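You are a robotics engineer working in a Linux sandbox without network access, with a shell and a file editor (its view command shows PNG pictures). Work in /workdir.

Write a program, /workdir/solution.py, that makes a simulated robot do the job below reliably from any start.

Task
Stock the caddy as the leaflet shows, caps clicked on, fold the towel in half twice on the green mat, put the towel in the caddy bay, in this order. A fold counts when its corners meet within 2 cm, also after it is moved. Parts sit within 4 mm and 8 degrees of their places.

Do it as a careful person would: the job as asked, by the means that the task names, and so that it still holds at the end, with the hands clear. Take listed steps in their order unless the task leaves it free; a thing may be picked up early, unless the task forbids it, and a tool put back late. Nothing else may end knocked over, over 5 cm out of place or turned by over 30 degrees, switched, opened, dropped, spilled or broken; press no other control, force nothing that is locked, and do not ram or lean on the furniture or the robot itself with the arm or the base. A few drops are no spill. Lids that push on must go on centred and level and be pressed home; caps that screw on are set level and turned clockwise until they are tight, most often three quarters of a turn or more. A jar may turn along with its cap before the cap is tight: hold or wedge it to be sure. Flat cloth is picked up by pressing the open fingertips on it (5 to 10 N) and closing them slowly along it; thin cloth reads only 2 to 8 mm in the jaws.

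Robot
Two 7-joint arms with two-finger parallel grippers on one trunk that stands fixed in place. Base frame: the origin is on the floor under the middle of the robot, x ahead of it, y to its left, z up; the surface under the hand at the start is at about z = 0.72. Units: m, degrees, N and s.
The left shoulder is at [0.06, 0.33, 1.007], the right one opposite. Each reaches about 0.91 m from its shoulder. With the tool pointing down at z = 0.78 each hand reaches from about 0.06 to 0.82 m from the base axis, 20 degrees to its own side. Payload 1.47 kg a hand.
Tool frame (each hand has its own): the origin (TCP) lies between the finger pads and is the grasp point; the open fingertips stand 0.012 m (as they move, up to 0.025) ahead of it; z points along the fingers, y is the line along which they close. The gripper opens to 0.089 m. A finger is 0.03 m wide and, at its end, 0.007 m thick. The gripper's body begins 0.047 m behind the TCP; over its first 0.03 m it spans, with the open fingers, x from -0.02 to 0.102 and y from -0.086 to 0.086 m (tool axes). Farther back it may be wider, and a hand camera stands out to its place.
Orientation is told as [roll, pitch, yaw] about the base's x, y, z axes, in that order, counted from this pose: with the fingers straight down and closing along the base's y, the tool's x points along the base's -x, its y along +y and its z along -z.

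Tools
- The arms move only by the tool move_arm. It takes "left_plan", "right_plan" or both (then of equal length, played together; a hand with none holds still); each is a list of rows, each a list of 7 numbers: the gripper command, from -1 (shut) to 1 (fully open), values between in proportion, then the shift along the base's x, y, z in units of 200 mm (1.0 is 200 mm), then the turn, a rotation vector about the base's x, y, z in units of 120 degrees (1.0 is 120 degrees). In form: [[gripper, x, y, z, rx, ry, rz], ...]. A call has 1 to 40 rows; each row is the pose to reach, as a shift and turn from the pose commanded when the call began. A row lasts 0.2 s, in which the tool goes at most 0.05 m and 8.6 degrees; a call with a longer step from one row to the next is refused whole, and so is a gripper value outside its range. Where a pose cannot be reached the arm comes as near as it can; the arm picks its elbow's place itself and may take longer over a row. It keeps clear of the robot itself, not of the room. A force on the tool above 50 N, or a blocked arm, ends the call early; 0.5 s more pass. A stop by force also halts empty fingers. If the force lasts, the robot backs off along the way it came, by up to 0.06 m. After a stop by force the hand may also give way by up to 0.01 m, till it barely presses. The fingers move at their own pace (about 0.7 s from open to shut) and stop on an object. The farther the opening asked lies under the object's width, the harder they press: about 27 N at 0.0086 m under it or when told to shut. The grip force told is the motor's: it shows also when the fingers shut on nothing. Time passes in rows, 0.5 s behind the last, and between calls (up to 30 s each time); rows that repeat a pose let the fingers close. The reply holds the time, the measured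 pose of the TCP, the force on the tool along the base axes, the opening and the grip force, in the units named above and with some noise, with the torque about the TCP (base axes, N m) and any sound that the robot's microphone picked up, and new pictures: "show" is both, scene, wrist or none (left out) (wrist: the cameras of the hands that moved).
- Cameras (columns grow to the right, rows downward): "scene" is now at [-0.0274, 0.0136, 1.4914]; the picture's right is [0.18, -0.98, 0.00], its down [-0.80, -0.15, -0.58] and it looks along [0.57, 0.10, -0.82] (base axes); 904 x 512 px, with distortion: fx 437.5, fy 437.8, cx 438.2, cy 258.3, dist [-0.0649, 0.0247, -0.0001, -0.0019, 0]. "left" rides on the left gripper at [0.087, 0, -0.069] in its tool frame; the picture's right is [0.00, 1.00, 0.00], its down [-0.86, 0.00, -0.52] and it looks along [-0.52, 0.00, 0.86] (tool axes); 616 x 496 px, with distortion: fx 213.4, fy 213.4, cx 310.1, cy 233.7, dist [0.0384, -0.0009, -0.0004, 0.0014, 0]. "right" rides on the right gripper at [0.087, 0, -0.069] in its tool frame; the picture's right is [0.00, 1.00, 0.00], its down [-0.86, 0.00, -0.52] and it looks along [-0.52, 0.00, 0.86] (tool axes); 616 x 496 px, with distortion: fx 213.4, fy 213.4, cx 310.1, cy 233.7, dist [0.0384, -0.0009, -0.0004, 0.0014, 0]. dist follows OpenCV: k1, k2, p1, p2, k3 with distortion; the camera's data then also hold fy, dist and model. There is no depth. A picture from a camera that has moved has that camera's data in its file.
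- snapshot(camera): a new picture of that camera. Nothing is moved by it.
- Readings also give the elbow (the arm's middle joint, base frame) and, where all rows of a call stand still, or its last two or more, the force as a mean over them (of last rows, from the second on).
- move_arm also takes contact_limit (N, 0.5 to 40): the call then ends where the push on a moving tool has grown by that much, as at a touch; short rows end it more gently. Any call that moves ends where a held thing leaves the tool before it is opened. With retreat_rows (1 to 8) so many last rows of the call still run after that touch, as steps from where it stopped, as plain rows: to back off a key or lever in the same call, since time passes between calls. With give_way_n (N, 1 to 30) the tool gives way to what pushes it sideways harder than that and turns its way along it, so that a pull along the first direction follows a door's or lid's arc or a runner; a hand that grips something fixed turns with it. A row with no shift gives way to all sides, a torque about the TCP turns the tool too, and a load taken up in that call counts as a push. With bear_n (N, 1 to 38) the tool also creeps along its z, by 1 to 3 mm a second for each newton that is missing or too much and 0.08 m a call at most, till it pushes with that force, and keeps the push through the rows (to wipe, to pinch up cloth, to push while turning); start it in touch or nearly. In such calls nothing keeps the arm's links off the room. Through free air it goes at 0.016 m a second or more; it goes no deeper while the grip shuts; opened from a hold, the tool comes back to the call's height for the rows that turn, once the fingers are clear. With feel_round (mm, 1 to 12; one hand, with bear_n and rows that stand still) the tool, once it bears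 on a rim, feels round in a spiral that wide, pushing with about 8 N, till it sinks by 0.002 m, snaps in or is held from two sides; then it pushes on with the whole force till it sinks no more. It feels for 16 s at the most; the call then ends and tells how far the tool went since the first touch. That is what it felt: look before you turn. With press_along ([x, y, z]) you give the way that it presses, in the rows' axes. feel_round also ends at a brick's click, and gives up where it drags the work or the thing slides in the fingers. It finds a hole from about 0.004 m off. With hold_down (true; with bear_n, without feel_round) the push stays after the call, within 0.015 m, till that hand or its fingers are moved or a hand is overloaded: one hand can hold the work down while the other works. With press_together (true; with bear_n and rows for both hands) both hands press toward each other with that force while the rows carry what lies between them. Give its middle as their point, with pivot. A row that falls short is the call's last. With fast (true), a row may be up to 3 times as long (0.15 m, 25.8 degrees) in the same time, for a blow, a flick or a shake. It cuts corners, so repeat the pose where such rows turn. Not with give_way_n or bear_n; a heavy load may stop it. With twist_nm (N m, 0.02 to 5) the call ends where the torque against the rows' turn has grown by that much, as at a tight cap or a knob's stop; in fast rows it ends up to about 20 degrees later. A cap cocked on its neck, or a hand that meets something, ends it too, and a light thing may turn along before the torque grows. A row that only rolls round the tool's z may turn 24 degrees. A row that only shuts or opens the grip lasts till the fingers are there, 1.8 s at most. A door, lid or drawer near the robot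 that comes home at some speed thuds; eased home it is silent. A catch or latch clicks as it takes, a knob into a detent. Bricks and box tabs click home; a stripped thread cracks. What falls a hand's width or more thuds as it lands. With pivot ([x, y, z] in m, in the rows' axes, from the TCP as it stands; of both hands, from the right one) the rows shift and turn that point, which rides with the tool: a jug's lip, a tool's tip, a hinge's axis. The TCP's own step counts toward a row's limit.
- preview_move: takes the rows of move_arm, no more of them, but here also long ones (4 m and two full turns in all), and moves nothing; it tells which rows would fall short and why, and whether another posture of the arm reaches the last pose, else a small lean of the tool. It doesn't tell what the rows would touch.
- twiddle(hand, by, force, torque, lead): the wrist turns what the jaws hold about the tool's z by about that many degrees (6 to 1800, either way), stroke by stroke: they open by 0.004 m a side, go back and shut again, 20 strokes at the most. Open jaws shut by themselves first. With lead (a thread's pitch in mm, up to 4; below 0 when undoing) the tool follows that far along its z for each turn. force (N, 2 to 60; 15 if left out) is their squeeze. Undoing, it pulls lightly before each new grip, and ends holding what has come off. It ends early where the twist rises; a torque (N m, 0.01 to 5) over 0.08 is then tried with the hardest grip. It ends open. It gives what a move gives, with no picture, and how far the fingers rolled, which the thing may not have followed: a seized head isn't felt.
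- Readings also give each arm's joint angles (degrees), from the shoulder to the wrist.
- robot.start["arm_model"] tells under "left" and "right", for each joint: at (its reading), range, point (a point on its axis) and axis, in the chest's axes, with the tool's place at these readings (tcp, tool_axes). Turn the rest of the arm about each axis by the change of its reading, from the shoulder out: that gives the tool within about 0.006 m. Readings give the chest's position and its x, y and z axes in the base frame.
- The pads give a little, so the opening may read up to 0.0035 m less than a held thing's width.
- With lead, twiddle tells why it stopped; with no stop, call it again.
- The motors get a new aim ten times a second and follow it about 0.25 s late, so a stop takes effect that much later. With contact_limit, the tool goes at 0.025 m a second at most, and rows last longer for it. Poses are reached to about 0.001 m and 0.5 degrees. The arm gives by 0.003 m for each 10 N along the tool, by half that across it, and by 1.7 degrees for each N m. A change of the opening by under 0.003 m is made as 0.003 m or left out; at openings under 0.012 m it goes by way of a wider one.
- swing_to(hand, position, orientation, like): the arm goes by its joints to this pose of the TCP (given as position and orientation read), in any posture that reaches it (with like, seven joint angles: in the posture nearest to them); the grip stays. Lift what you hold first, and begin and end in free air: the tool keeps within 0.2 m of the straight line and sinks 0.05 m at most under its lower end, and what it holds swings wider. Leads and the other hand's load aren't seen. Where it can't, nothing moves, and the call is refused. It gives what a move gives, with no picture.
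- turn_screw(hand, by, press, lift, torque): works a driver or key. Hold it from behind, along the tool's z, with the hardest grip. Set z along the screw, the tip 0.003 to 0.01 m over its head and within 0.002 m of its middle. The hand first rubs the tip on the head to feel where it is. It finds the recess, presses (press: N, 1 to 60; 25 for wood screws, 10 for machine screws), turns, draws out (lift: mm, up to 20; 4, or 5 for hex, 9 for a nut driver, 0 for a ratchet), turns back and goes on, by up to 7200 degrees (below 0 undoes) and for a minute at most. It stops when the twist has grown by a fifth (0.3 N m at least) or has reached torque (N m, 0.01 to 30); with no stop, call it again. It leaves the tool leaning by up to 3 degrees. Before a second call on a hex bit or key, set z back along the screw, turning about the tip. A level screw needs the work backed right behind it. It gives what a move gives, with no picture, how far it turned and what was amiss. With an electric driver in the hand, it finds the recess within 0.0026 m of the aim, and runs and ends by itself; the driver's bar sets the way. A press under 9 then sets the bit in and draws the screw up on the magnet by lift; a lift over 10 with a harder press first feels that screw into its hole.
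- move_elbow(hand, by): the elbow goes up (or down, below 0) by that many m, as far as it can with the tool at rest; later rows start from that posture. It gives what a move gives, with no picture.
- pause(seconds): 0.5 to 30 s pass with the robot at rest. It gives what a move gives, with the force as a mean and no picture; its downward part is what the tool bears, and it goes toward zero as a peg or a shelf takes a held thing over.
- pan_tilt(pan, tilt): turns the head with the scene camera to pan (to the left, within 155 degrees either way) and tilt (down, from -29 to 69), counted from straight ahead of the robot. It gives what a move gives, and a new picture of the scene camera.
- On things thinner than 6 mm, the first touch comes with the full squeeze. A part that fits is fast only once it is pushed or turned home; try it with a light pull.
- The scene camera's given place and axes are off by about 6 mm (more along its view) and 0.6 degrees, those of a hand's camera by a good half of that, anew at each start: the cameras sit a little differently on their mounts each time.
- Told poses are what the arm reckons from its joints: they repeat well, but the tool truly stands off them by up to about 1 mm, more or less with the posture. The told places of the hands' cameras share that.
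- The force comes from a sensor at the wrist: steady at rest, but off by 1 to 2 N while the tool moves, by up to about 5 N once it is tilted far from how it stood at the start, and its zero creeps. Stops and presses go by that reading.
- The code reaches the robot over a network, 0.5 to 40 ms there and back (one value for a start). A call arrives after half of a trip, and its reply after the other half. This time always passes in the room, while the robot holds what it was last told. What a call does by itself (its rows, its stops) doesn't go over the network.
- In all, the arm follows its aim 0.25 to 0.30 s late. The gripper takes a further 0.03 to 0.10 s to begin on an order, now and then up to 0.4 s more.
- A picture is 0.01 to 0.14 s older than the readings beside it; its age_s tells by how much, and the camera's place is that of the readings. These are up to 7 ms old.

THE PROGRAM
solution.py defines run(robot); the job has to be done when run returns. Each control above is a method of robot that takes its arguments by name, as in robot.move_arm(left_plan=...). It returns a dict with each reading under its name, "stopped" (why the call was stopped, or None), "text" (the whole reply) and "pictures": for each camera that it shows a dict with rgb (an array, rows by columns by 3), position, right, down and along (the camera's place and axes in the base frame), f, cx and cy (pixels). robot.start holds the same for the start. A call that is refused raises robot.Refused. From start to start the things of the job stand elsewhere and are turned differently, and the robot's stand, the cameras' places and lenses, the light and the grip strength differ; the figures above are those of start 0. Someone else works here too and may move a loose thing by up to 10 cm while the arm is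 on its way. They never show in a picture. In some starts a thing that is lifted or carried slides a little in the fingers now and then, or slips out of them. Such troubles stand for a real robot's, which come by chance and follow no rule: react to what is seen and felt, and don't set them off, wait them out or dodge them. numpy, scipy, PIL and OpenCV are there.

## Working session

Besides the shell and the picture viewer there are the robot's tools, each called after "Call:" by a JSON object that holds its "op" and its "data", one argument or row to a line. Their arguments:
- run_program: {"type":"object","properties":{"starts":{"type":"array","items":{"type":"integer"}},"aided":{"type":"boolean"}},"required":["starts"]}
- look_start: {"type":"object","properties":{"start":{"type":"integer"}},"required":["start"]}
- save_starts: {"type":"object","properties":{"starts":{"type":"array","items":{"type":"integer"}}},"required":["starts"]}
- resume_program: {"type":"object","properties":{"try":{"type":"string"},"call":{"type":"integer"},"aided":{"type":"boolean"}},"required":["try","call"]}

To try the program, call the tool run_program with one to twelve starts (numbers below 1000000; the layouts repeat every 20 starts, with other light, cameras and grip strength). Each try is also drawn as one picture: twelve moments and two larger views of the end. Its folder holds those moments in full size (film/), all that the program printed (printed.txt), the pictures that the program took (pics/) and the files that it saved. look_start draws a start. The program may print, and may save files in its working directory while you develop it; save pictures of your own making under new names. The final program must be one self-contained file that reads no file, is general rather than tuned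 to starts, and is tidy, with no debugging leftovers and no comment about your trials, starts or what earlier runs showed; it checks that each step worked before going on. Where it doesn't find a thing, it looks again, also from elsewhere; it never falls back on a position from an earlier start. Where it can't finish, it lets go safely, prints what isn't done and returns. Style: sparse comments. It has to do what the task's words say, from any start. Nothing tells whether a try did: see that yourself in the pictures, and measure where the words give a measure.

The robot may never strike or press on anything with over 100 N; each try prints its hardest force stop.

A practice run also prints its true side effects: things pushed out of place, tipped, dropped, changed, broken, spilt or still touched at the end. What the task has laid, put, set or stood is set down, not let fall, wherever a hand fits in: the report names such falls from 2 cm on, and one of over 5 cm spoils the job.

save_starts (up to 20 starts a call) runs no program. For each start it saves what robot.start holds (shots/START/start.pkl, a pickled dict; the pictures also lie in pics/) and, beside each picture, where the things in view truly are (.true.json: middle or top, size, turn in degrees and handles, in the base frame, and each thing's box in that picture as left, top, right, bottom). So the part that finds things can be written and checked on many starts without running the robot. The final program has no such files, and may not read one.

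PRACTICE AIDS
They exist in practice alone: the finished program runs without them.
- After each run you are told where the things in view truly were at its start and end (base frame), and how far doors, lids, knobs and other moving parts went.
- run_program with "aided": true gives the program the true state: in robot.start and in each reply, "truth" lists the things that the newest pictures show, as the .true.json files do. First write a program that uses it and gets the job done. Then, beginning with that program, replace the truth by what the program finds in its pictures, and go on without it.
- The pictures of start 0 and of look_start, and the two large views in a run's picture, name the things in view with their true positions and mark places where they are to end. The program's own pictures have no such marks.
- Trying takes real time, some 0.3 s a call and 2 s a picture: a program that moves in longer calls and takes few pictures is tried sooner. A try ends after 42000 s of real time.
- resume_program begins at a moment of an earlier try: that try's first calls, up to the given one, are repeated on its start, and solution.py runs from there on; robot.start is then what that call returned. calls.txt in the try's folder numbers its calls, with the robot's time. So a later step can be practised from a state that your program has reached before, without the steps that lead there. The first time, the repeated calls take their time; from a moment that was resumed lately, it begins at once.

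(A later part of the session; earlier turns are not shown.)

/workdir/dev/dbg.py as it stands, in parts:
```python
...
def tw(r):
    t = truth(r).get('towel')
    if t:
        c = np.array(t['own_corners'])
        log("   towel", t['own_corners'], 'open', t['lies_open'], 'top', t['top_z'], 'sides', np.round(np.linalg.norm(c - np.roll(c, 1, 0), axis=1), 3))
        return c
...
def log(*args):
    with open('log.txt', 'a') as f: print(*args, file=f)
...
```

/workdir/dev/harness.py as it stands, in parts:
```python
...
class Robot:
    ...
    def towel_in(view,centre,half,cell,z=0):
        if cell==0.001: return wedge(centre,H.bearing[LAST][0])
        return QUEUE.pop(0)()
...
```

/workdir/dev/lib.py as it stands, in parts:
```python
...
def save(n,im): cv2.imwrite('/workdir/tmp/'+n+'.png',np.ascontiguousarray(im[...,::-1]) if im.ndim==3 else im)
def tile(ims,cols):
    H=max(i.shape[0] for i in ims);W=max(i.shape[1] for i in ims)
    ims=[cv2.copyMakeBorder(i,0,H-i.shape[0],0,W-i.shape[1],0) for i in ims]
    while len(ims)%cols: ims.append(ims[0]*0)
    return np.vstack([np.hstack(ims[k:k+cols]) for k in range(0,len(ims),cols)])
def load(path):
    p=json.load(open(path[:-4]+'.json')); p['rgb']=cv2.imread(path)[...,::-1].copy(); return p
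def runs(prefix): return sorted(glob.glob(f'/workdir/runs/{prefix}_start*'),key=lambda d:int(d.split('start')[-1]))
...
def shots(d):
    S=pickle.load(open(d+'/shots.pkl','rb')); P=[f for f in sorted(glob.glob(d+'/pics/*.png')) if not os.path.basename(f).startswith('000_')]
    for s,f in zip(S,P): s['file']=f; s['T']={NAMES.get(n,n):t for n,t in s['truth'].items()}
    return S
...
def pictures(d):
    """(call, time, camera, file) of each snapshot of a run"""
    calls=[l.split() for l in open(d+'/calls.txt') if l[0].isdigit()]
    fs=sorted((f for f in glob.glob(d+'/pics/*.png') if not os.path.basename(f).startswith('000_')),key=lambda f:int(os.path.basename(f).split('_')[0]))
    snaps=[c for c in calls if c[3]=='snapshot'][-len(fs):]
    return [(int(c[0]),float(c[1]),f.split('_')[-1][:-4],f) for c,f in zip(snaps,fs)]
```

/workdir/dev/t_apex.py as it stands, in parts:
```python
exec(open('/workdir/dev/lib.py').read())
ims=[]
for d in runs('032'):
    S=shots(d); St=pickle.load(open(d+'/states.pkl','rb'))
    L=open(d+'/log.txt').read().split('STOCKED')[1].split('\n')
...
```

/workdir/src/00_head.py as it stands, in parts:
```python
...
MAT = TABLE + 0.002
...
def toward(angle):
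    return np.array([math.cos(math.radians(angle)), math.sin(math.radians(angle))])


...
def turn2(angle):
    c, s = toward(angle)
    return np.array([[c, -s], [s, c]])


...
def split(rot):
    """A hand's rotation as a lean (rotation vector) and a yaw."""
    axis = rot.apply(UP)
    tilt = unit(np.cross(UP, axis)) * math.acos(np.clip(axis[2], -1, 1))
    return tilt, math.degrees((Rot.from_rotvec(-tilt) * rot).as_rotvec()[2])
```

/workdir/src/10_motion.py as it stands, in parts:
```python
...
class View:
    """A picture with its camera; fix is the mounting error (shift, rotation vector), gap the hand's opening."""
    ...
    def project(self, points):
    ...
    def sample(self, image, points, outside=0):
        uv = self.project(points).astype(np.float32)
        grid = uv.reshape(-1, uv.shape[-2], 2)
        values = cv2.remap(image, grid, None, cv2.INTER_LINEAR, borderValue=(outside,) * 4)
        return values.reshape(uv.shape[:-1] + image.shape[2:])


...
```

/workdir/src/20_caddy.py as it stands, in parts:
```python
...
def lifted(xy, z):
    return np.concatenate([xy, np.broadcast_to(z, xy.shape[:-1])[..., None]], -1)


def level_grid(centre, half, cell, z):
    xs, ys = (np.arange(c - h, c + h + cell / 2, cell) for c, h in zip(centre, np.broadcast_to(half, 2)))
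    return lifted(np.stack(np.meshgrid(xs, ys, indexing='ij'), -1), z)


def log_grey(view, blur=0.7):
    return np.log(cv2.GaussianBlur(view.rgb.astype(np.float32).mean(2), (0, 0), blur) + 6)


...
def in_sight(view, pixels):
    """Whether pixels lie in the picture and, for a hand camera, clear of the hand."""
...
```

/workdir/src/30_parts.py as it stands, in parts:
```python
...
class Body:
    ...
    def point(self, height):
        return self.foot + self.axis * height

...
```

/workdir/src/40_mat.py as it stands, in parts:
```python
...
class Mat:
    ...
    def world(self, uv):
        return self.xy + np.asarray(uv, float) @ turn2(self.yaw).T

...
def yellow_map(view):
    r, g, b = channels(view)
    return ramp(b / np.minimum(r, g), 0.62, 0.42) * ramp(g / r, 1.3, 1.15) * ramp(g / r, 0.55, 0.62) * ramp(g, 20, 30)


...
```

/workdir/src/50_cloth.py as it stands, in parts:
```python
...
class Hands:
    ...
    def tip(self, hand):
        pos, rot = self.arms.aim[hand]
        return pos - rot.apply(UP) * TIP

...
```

View /workdir/tmp/a.png

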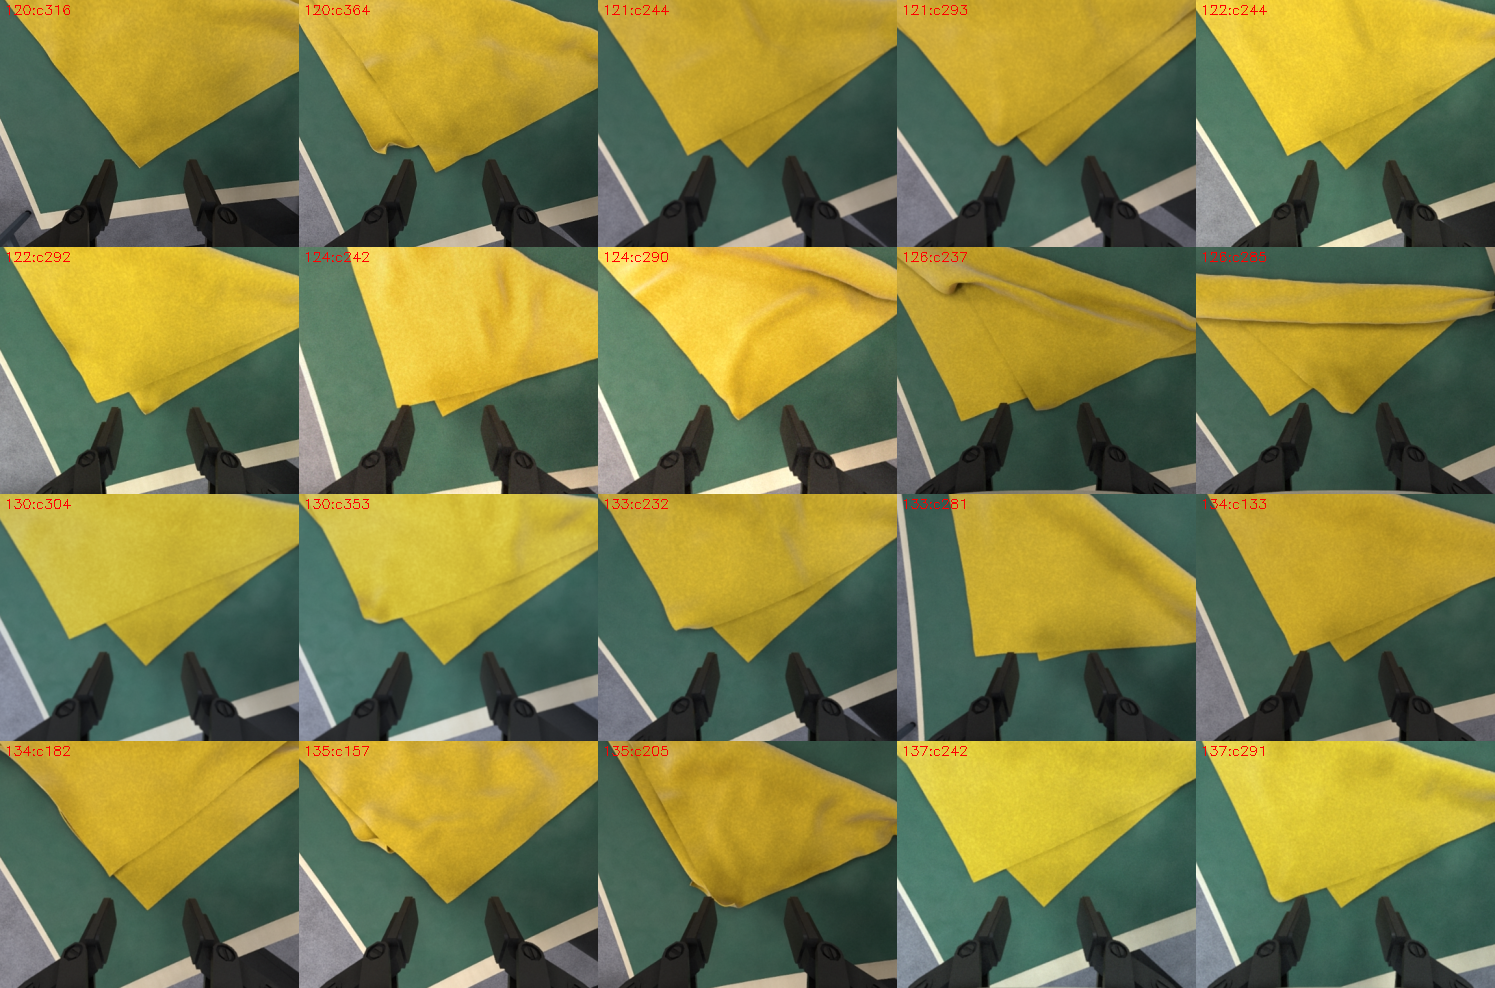

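```bash
cd /workdir/dev; cat > t_seam.py <<'E'
exec(open('/workdir/dev/lib.py').read())
def seam(view, centre, direction):
    """How plainly an edge that lies on more cloth runs in about a compass direction near a point."""
    grey, yellow, best = log_grey(view, 0.5), yellow_map(view), 0.0
    for angle in direction + np.arange(-18, 19, 3):
        grid = lifted(centre + level_grid((0, 0), 0.08, 0.001, 0)[..., :2] @ turn2(angle).T, MAT + 0.003)
        inside = ndimage.minimum_filter((view.sample(yellow, grid) > 0.5) & in_sight(view, view.project(grid)), (45, 11), mode='constant')
        shade = ndimage.uniform_filter1d(view.sample(grey, grid), 45, axis=0)
        depth = np.minimum(np.roll(shade, 2, 1), np.roll(shade, -2, 1)) - shade
        best = max(best, depth[inside].max(initial=0))
    return best
ims=[]
for d in runs('032'):
    St=pickle.load(open(d+'/states.pkl','rb')); fs=pictures(d)
    for k,(c,t,cam,f) in enumerate(fs):
        if cam=='left' and k and fs[k-1][2]=='scene' and fs[k-2][2]=='scene' and fs[k-3][2]=='right' and t>St[0]['t']:
            v=View(load(f),np.array(St[0]['fix']['left']),.06); sv=View(load(fs[k-1][3]),np.array(St[0]['fix']['scene']))
            mat=Mat(*St[0]['mat']); o=towel_in(sv,mat.world([0,-.12]),(.3,.36),.002); tip=o.tip(0)[0]
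            c0=tip+toward(-15)*.04
            a,b=seam(v,c0,-80),seam(v,c0,20)
            g=level_grid(c0,.08,.001,MAT)[::-1,::-1]; im=np.ascontiguousarray(v.sample(v.rgb,g))
            cv2.putText(im,f"{d.split('start')[-1]}:c{c} {'D' if a>b else 'B'}",(2,12),0,0.45,(0,0,255),1)
            cv2.putText(im,f"{1000*a:.0f} {1000*b:.0f}",(2,155),0,0.5,(255,255,255),1); ims.append(im)
save('a',tile(ims,10)); print(len(ims))
E
time python3 t_seam.py; python3 - <<'E'
exec(open('/workdir/dev/lib.py').read())
ims=[]
for d in runs('032'):
    St=pickle.load(open(d+'/states.pkl','rb')); P=[p for p in pictures(d) if p[1]>=St[0]['t']-.11]
    S=pickle.load(open(d+'/shots.pkl','rb'))
    c,t,cam,f=next(p for p in P if p[2]=='left')
    s=next(s for s in S if s['camera']=='left' and s['t']>=St[0]['t'])
    v=View(load(f),s['fix'],.06); im=v.rgb.copy()
    for i,p in enumerate(v.project(np.array(s['truth']['towel']['own_corners']))):
        cv2.circle(im,tuple(int(x) for x in p),4,(255,0,0),1); cv2.putText(im,str(i),tuple(int(x)+4 for x in p),0,.6,(255,0,0),2)
    im=cv2.resize(im[0:400,80:540],None,fx=.65,fy=.65,interpolation=cv2.INTER_AREA); cv2.putText(im,d.split('start')[-1],(4,14),0,0.45,(255,255,255),1); ims.append(im)
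save('b',tile(ims,5))
E
```

```text
68
real	0m11.909s
user	0m11.069s
sys	0m0.920s
```

View /workdir/tmp/a.png

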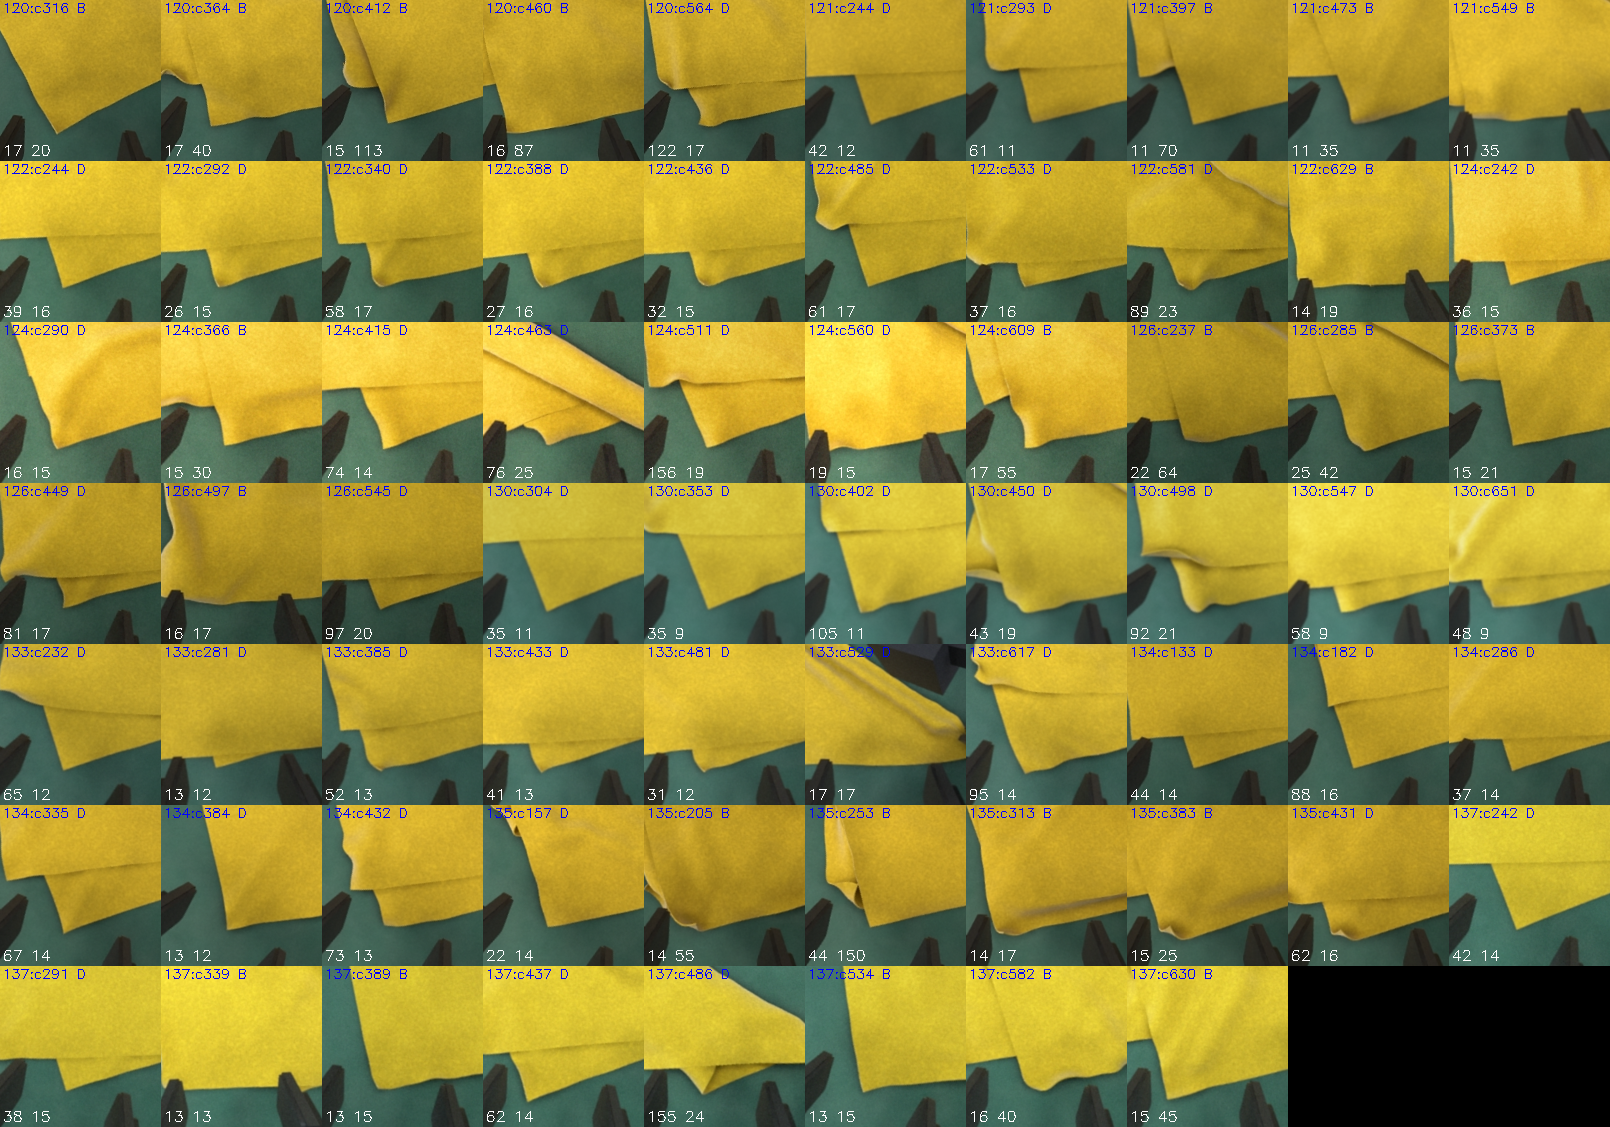

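View /workdir/tmp/b.png

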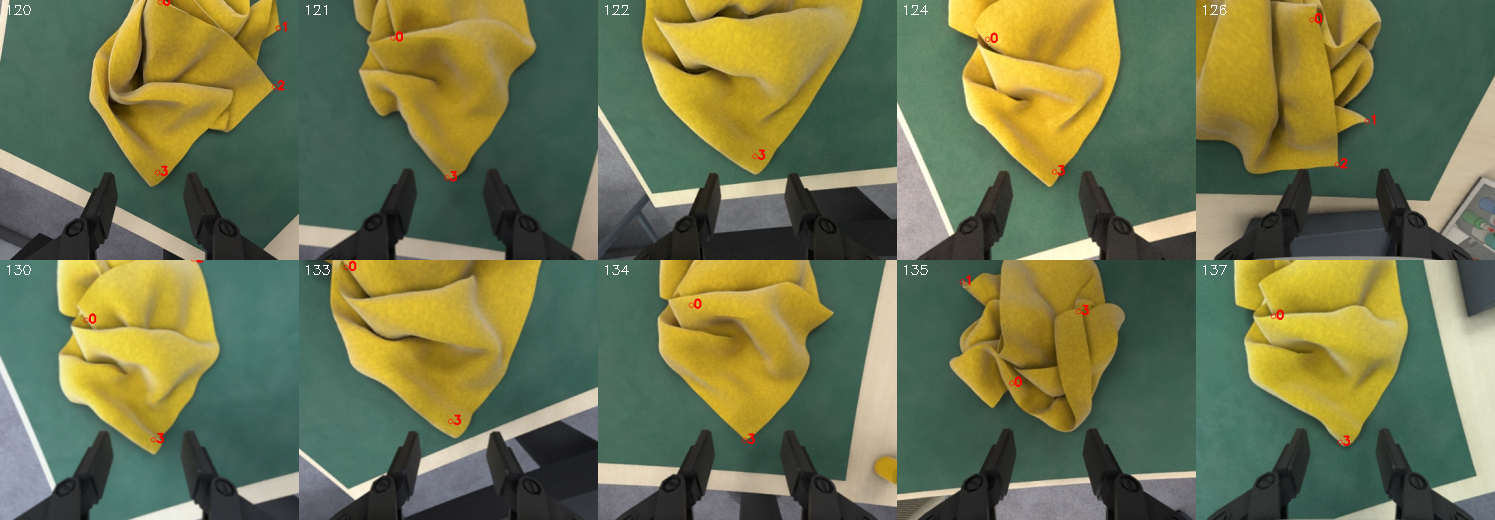

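```bash
cd /workdir/dev; cat > t_seam2.py <<'E'
exec(open('/workdir/dev/lib.py').read())
exec(open('t_seam.py').read().split('ims=[]')[0].split('\n',1)[1])
def seam2(view, centre, direction, L=41, w=2, blur=.3):
    grey, yellow, best = np.log(view.rgb[...,:2].astype(np.float32).mean(2)+6), yellow_map(view), 0.0
    for angle in direction + np.arange(-18, 19, 2):
        grid = lifted(centre + level_grid((0, 0), 0.11, 0.0015, 0)[..., :2] @ turn2(angle).T, MAT + 0.003)
        inside = ndimage.minimum_filter((view.sample(yellow, grid) > 0.5) & in_sight(view, view.project(grid)), (L, 11), mode='constant')
        shade = ndimage.uniform_filter1d(view.sample(grey, grid), L, axis=0)
        depth = np.minimum(np.roll(shade, w, 1), np.roll(shade, -w, 1)) - shade
        best = max(best, depth[inside].max(initial=0))
    return best
ims=[];res=[]
for d in runs('032'):
    St=pickle.load(open(d+'/states.pkl','rb')); fs=pictures(d)
    for k,(c,t,cam,f) in enumerate(fs):
        if cam=='left' and k and fs[k-1][2]=='scene' and fs[k-2][2]=='scene' and fs[k-3][2]=='right' and t>St[0]['t']:
            v=View(load(f),np.array(St[0]['fix']['left']),.06); sv=View(load(fs[k-1][3]),np.array(St[0]['fix']['scene']))
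            mat=Mat(*St[0]['mat']); o=towel_in(sv,mat.world([0,-.12]),(.3,.36),.002); tip=o.tip(0)[0]
            c0=tip+toward(-15)*.04
            a,b=seam(v,c0,-80),seam(v,c0,20)
            if max(a,b)<.025: continue
            c1=tip+toward(0)*.05
            A,B=seam2(sv,c1,-80),seam2(sv,c1,20)
            ok=(a>b)==(A>B); res.append(ok)
            g=level_grid(c1,.1,.00125,MAT)[::-1,::-1]; im=np.ascontiguousarray(sv.sample(sv.rgb,g))
            cv2.putText(im,f"{d.split('start')[-1]}:c{c} {'D' if a>b else 'B'} {'' if ok else 'WRONG'}",(2,12),0,0.45,(0,0,255),1)
            cv2.putText(im,f"{1000*A:.0f} {1000*B:.0f}",(2,155),0,0.5,(255,255,255),1); ims.append(im)
save('a',tile(ims,10)); print(len(ims),sum(res))
E
time python3 t_seam2.py
```

```text
54 49
real	0m18.181s
user	0m17.329s
sys	0m1.060s
```

View /workdir/tmp/a.png

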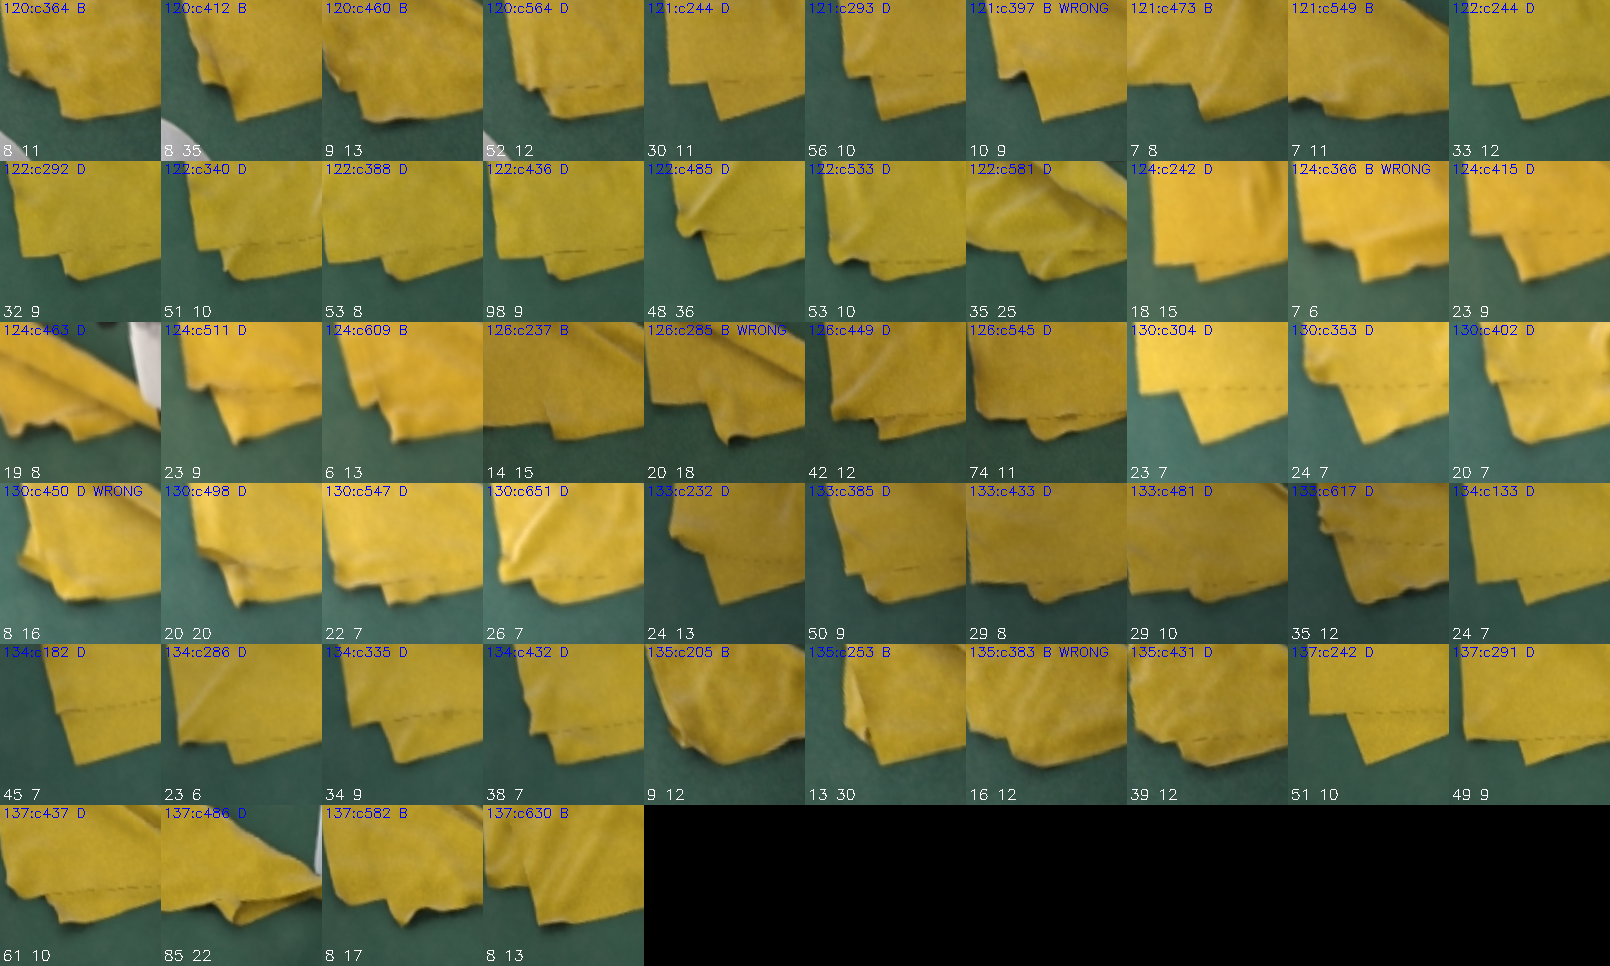

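```bash
cd /workdir
cat dev/harness.py
```

```text
# kinematic clearances of the towel steps in all layouts: harness.py [NAME=value ...] [layouts]
import sys; sys.path.insert(0,'/workdir/dev')
exec(open('/workdir/dev/lib.py').read())
from scipy.spatial import cKDTree
for n in 'log corners spread_of folded brief'.split(): globals()[n]=lambda *a,**k: None
nearest=lambda p:''
args=[a for a in sys.argv[1:] if '=' not in a]
for a in sys.argv[1:]:
    if '=' in a: exec(a)
L=pickle.load(open('/workdir/tmp/layouts.pkl','rb'))
S=pickle.load(open('/workdir/shots/0/start.pkl','rb'))
class Robot:
    class Refused(Exception): pass
    def __init__(s): s.start=S; s.r=dict(S,stopped=None); s.rows=[]; s.taut=None
    def state(s): return {h:(np.array(s.r[h+'_position']),Rot.from_euler('xyz',s.r[h+'_orientation'],degrees=True),s.r[h+'_opening']) for h in HANDS}
    def snapshot(s,camera): return {'pictures':{camera:S['pictures'][camera]}}
    def swing_to(s,hand,position,orientation,like=None):
        s.r=dict(s.r,text=''); s.r[hand+'_position']=position; s.r[hand+'_orientation']=orientation; s.rows.append(s.state()); s.r['time_s']+=3; return s.r
    def move_arm(s,**kw):
        s0=s.state(); n=max(len(kw.get(h+'_plan',[])) for h in HANDS); s.r=dict(s.r,text='',stopped=None); s.r['time_s']+=0.5+0.2*n
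        for h in HANDS:
            if h+'_plan' in kw:
                P=np.array(kw[h+'_plan']); assert 1<=len(P)<=40 and np.abs(P[:,0]).max()<=1
                Q=np.vstack([np.zeros(7),P]); assert np.linalg.norm(np.diff(Q[:,1:4],axis=0),axis=1).max()<=0.25001
                R=Rot.from_rotvec(np.radians(Q[:,4:]*120)); assert np.degrees((R[1:]*R[:-1].inv()).magnitude()).max()<=8.6
        for i in range(n):
            for h in HANDS:
                if h+'_plan' in kw:
                    p=np.array(kw[h+'_plan'][i])
                    s.r[h+'_position']=(s0[h][0]+p[1:4]*0.2).tolist()
                    s.r[h+'_orientation']=(Rot.from_rotvec(np.radians(p[4:]*120))*s0[h][1]).as_euler('xyz',degrees=True).tolist()
                    s.r[h+'_opening']=max(0.003,(p[0]+1)/2*0.089)
            if i%2==0 or i==n-1: s.rows.append(s.state())
            if 'contact_limit' in kw and 'left_plan' in kw and 'right_plan' in kw and s.taut:
                st=s.state(); tips=[st[h][0]-st[h][1].apply(UP)*TIP for h in HANDS]
                if np.linalg.norm(tips[0]-tips[1])>s.taut[0]: s.taut.pop(0); s.r['stopped']='x'; break
        return s.r
def rect(c,size,yaw):
    g=level_grid((0,0),np.array(size)/2,0.002,0)[...,:2].reshape(-1,2)
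    return Outline(np.array(c)+g@turn2(yaw).T,0.002,np.array([0,0,.77]))
def wedge(tip,nose):
    return rect(tip+0.05*2**.5*toward(nose),(.1,.1),nose+45)
WHERE={}
def judge(A,rows,bodies,caddy):
    WHERE.clear()
    worst=dict(hand=1,arm=1,part=1,caddy=1,j7=0,j4=180,ik=0,j6=0,tiltl=0,tiltr=0)
    for st in rows:
        sk,cl={},{}
        for h,(pos,rot,gap) in st.items():
            j=A.chain[h].posture(pos,rot,0,bent=10)
            cl[h]=pos+np.vstack(hand_points(gap))@tool_axes(rot).T
            worst['tilt'+h[0]]=max(worst['tilt'+h[0]],math.degrees(np.linalg.norm(split(rot)[0])))
            if j is None: worst['ik']+=1; WHERE['ik']=h[0]+str(((pos-at(m.xy,MAT))*100).round().astype(int).tolist()); continue
            p=A.chain[h].forward(np.radians(j))[2]; pts=[p[0],p[3],p[4],p[6],pos+rot.apply(UP)*0.12]
            sk[h]=np.vstack([np.linspace(a,b,10) for a,b in zip(pts,pts[1:])])
            worst['j7']=max(worst['j7'],abs(j[6])); worst['j4']=min(worst['j4'],j[3]); worst['j6']=max(worst['j6'],abs(j[5]-40))
            full=cl[h]; tip=pos-rot.apply(UP)*TIP-at(m.xy,MAT); tag=h[0]+str((tip*100).round().astype(int).tolist()).replace(' ','')
            v=min(*(body_distance(full,b).min() for b in bodies),*(body_distance(sk[h][:31],b).min()-0.06 for b in bodies))
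            if v<worst['part']: worst['part']=v; WHERE['part']=tag
            uv=caddy.local(full[:,:2]); outside=np.linalg.norm(np.maximum(np.abs(uv)-CADDY_HALF,0),axis=-1); inside=np.clip((BAY_HALF-np.abs(uv-BAY)).min(-1),0,1)
            v=np.hypot(outside+inside,np.maximum(full[:,2]-CADDY_TOP,0)).min()
            if v<worst['caddy']: worst['caddy']=v; WHERE['caddy']=tag
        worst['hand']=min(worst['hand'],cKDTree(cl['left']).query(cl['right'])[0].min())
        if len(sk)==2: worst['arm']=min(worst['arm'],cKDTree(sk['left']).query(sk['right'])[0].min())
    return worst
def show(k,name,w,t):
    print(f"{k:2d} {name:7s} t{t:3.0f}",' '.join(f"{n} {v*1000:4.0f}" for n,v in w.items() if n in('hand','arm','part','caddy')),' '.join(f"{n} {v:3.0f}" for n,v in w.items() if n not in('hand','arm','part','caddy')),*(f'{n}@{v}' for n,v in WHERE.items() if n=='ik' or w[n]<0.03))
STEPS=globals().get('STEPS','open,smooth,once,twice,carry').split(',')
for k in [int(a) for a in args] or (0,2,6,9,10,14,17):
    r=Robot(); A=Arms(r); H=Hands(A); caddy=Caddy(*L[k]['caddy'])
    s=Stocker.__new__(Stocker); s.caddy,s.bodies=caddy,{}
    for n in ORDER: s.bodies[n]=s.seat(n)
    bodies=list(s.bodies.values())
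    T=Towel(A,H,caddy,bodies); m=T.mat=Mat(*L[k]['mat'],0,.46,.40); T.unmoved=lambda o:None
    for h in HANDS: H.park(h)
    def towel_in(view,centre,half,cell,z=0):
        if cell==0.001: return wedge(centre,H.bearing[LAST][0])
        return QUEUE.pop(0)()
    _s=Towel.scoop
    def scoop(hand,tip):
        globals()['LAST']=hand; _s(T,hand,tip)
    T.scoop=scoop
    def apex():
        a=H.tip('right')[:2]; return wedge(a+.172*toward(60)+.21*toward(150),-24)
    sc=m.world(globals().get('STRIP',[-0.06,-0.005]))
    for name,taut,queue,f in (('open',[.43,.25],[lambda:wedge(H.tip('left')[:2]-.34*toward(48),48),apex],lambda:T.open_out(rect(m.world([-.03,0.03]),(.2,.2),30))),
        ('smooth',[.25],[],lambda:T.smooth(T.free_edge(rect(m.world([-.04,-.005]),(.36,.3),SPREAD)))),
        ('once',[.26],[],lambda:T.fold_once(rect(m.world([-.04,-.005]),(.36,.3),SPREAD).quad(SPREAD,0))),
        ('twice',[],[],lambda:T.fold_twice(rect(sc,(.3,.18),CREASE).quad(CREASE,0))),
        ('carry',[],[],lambda:T.carry(rect(sc+.075*toward(CREASE),(.15,.18),CREASE).quad(CREASE,0)))):
        if name not in STEPS: continue
        r.rows=[]; r.taut=taut; QUEUE=queue; t0=r.r['time_s']
        try: f(); T.withdraw()
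        except Missed as e: print('MISSED',e); T.holding=set(); T.withdraw()
        show(k,name,judge(A,r.rows,bodies,caddy),r.r['time_s']-t0)
```

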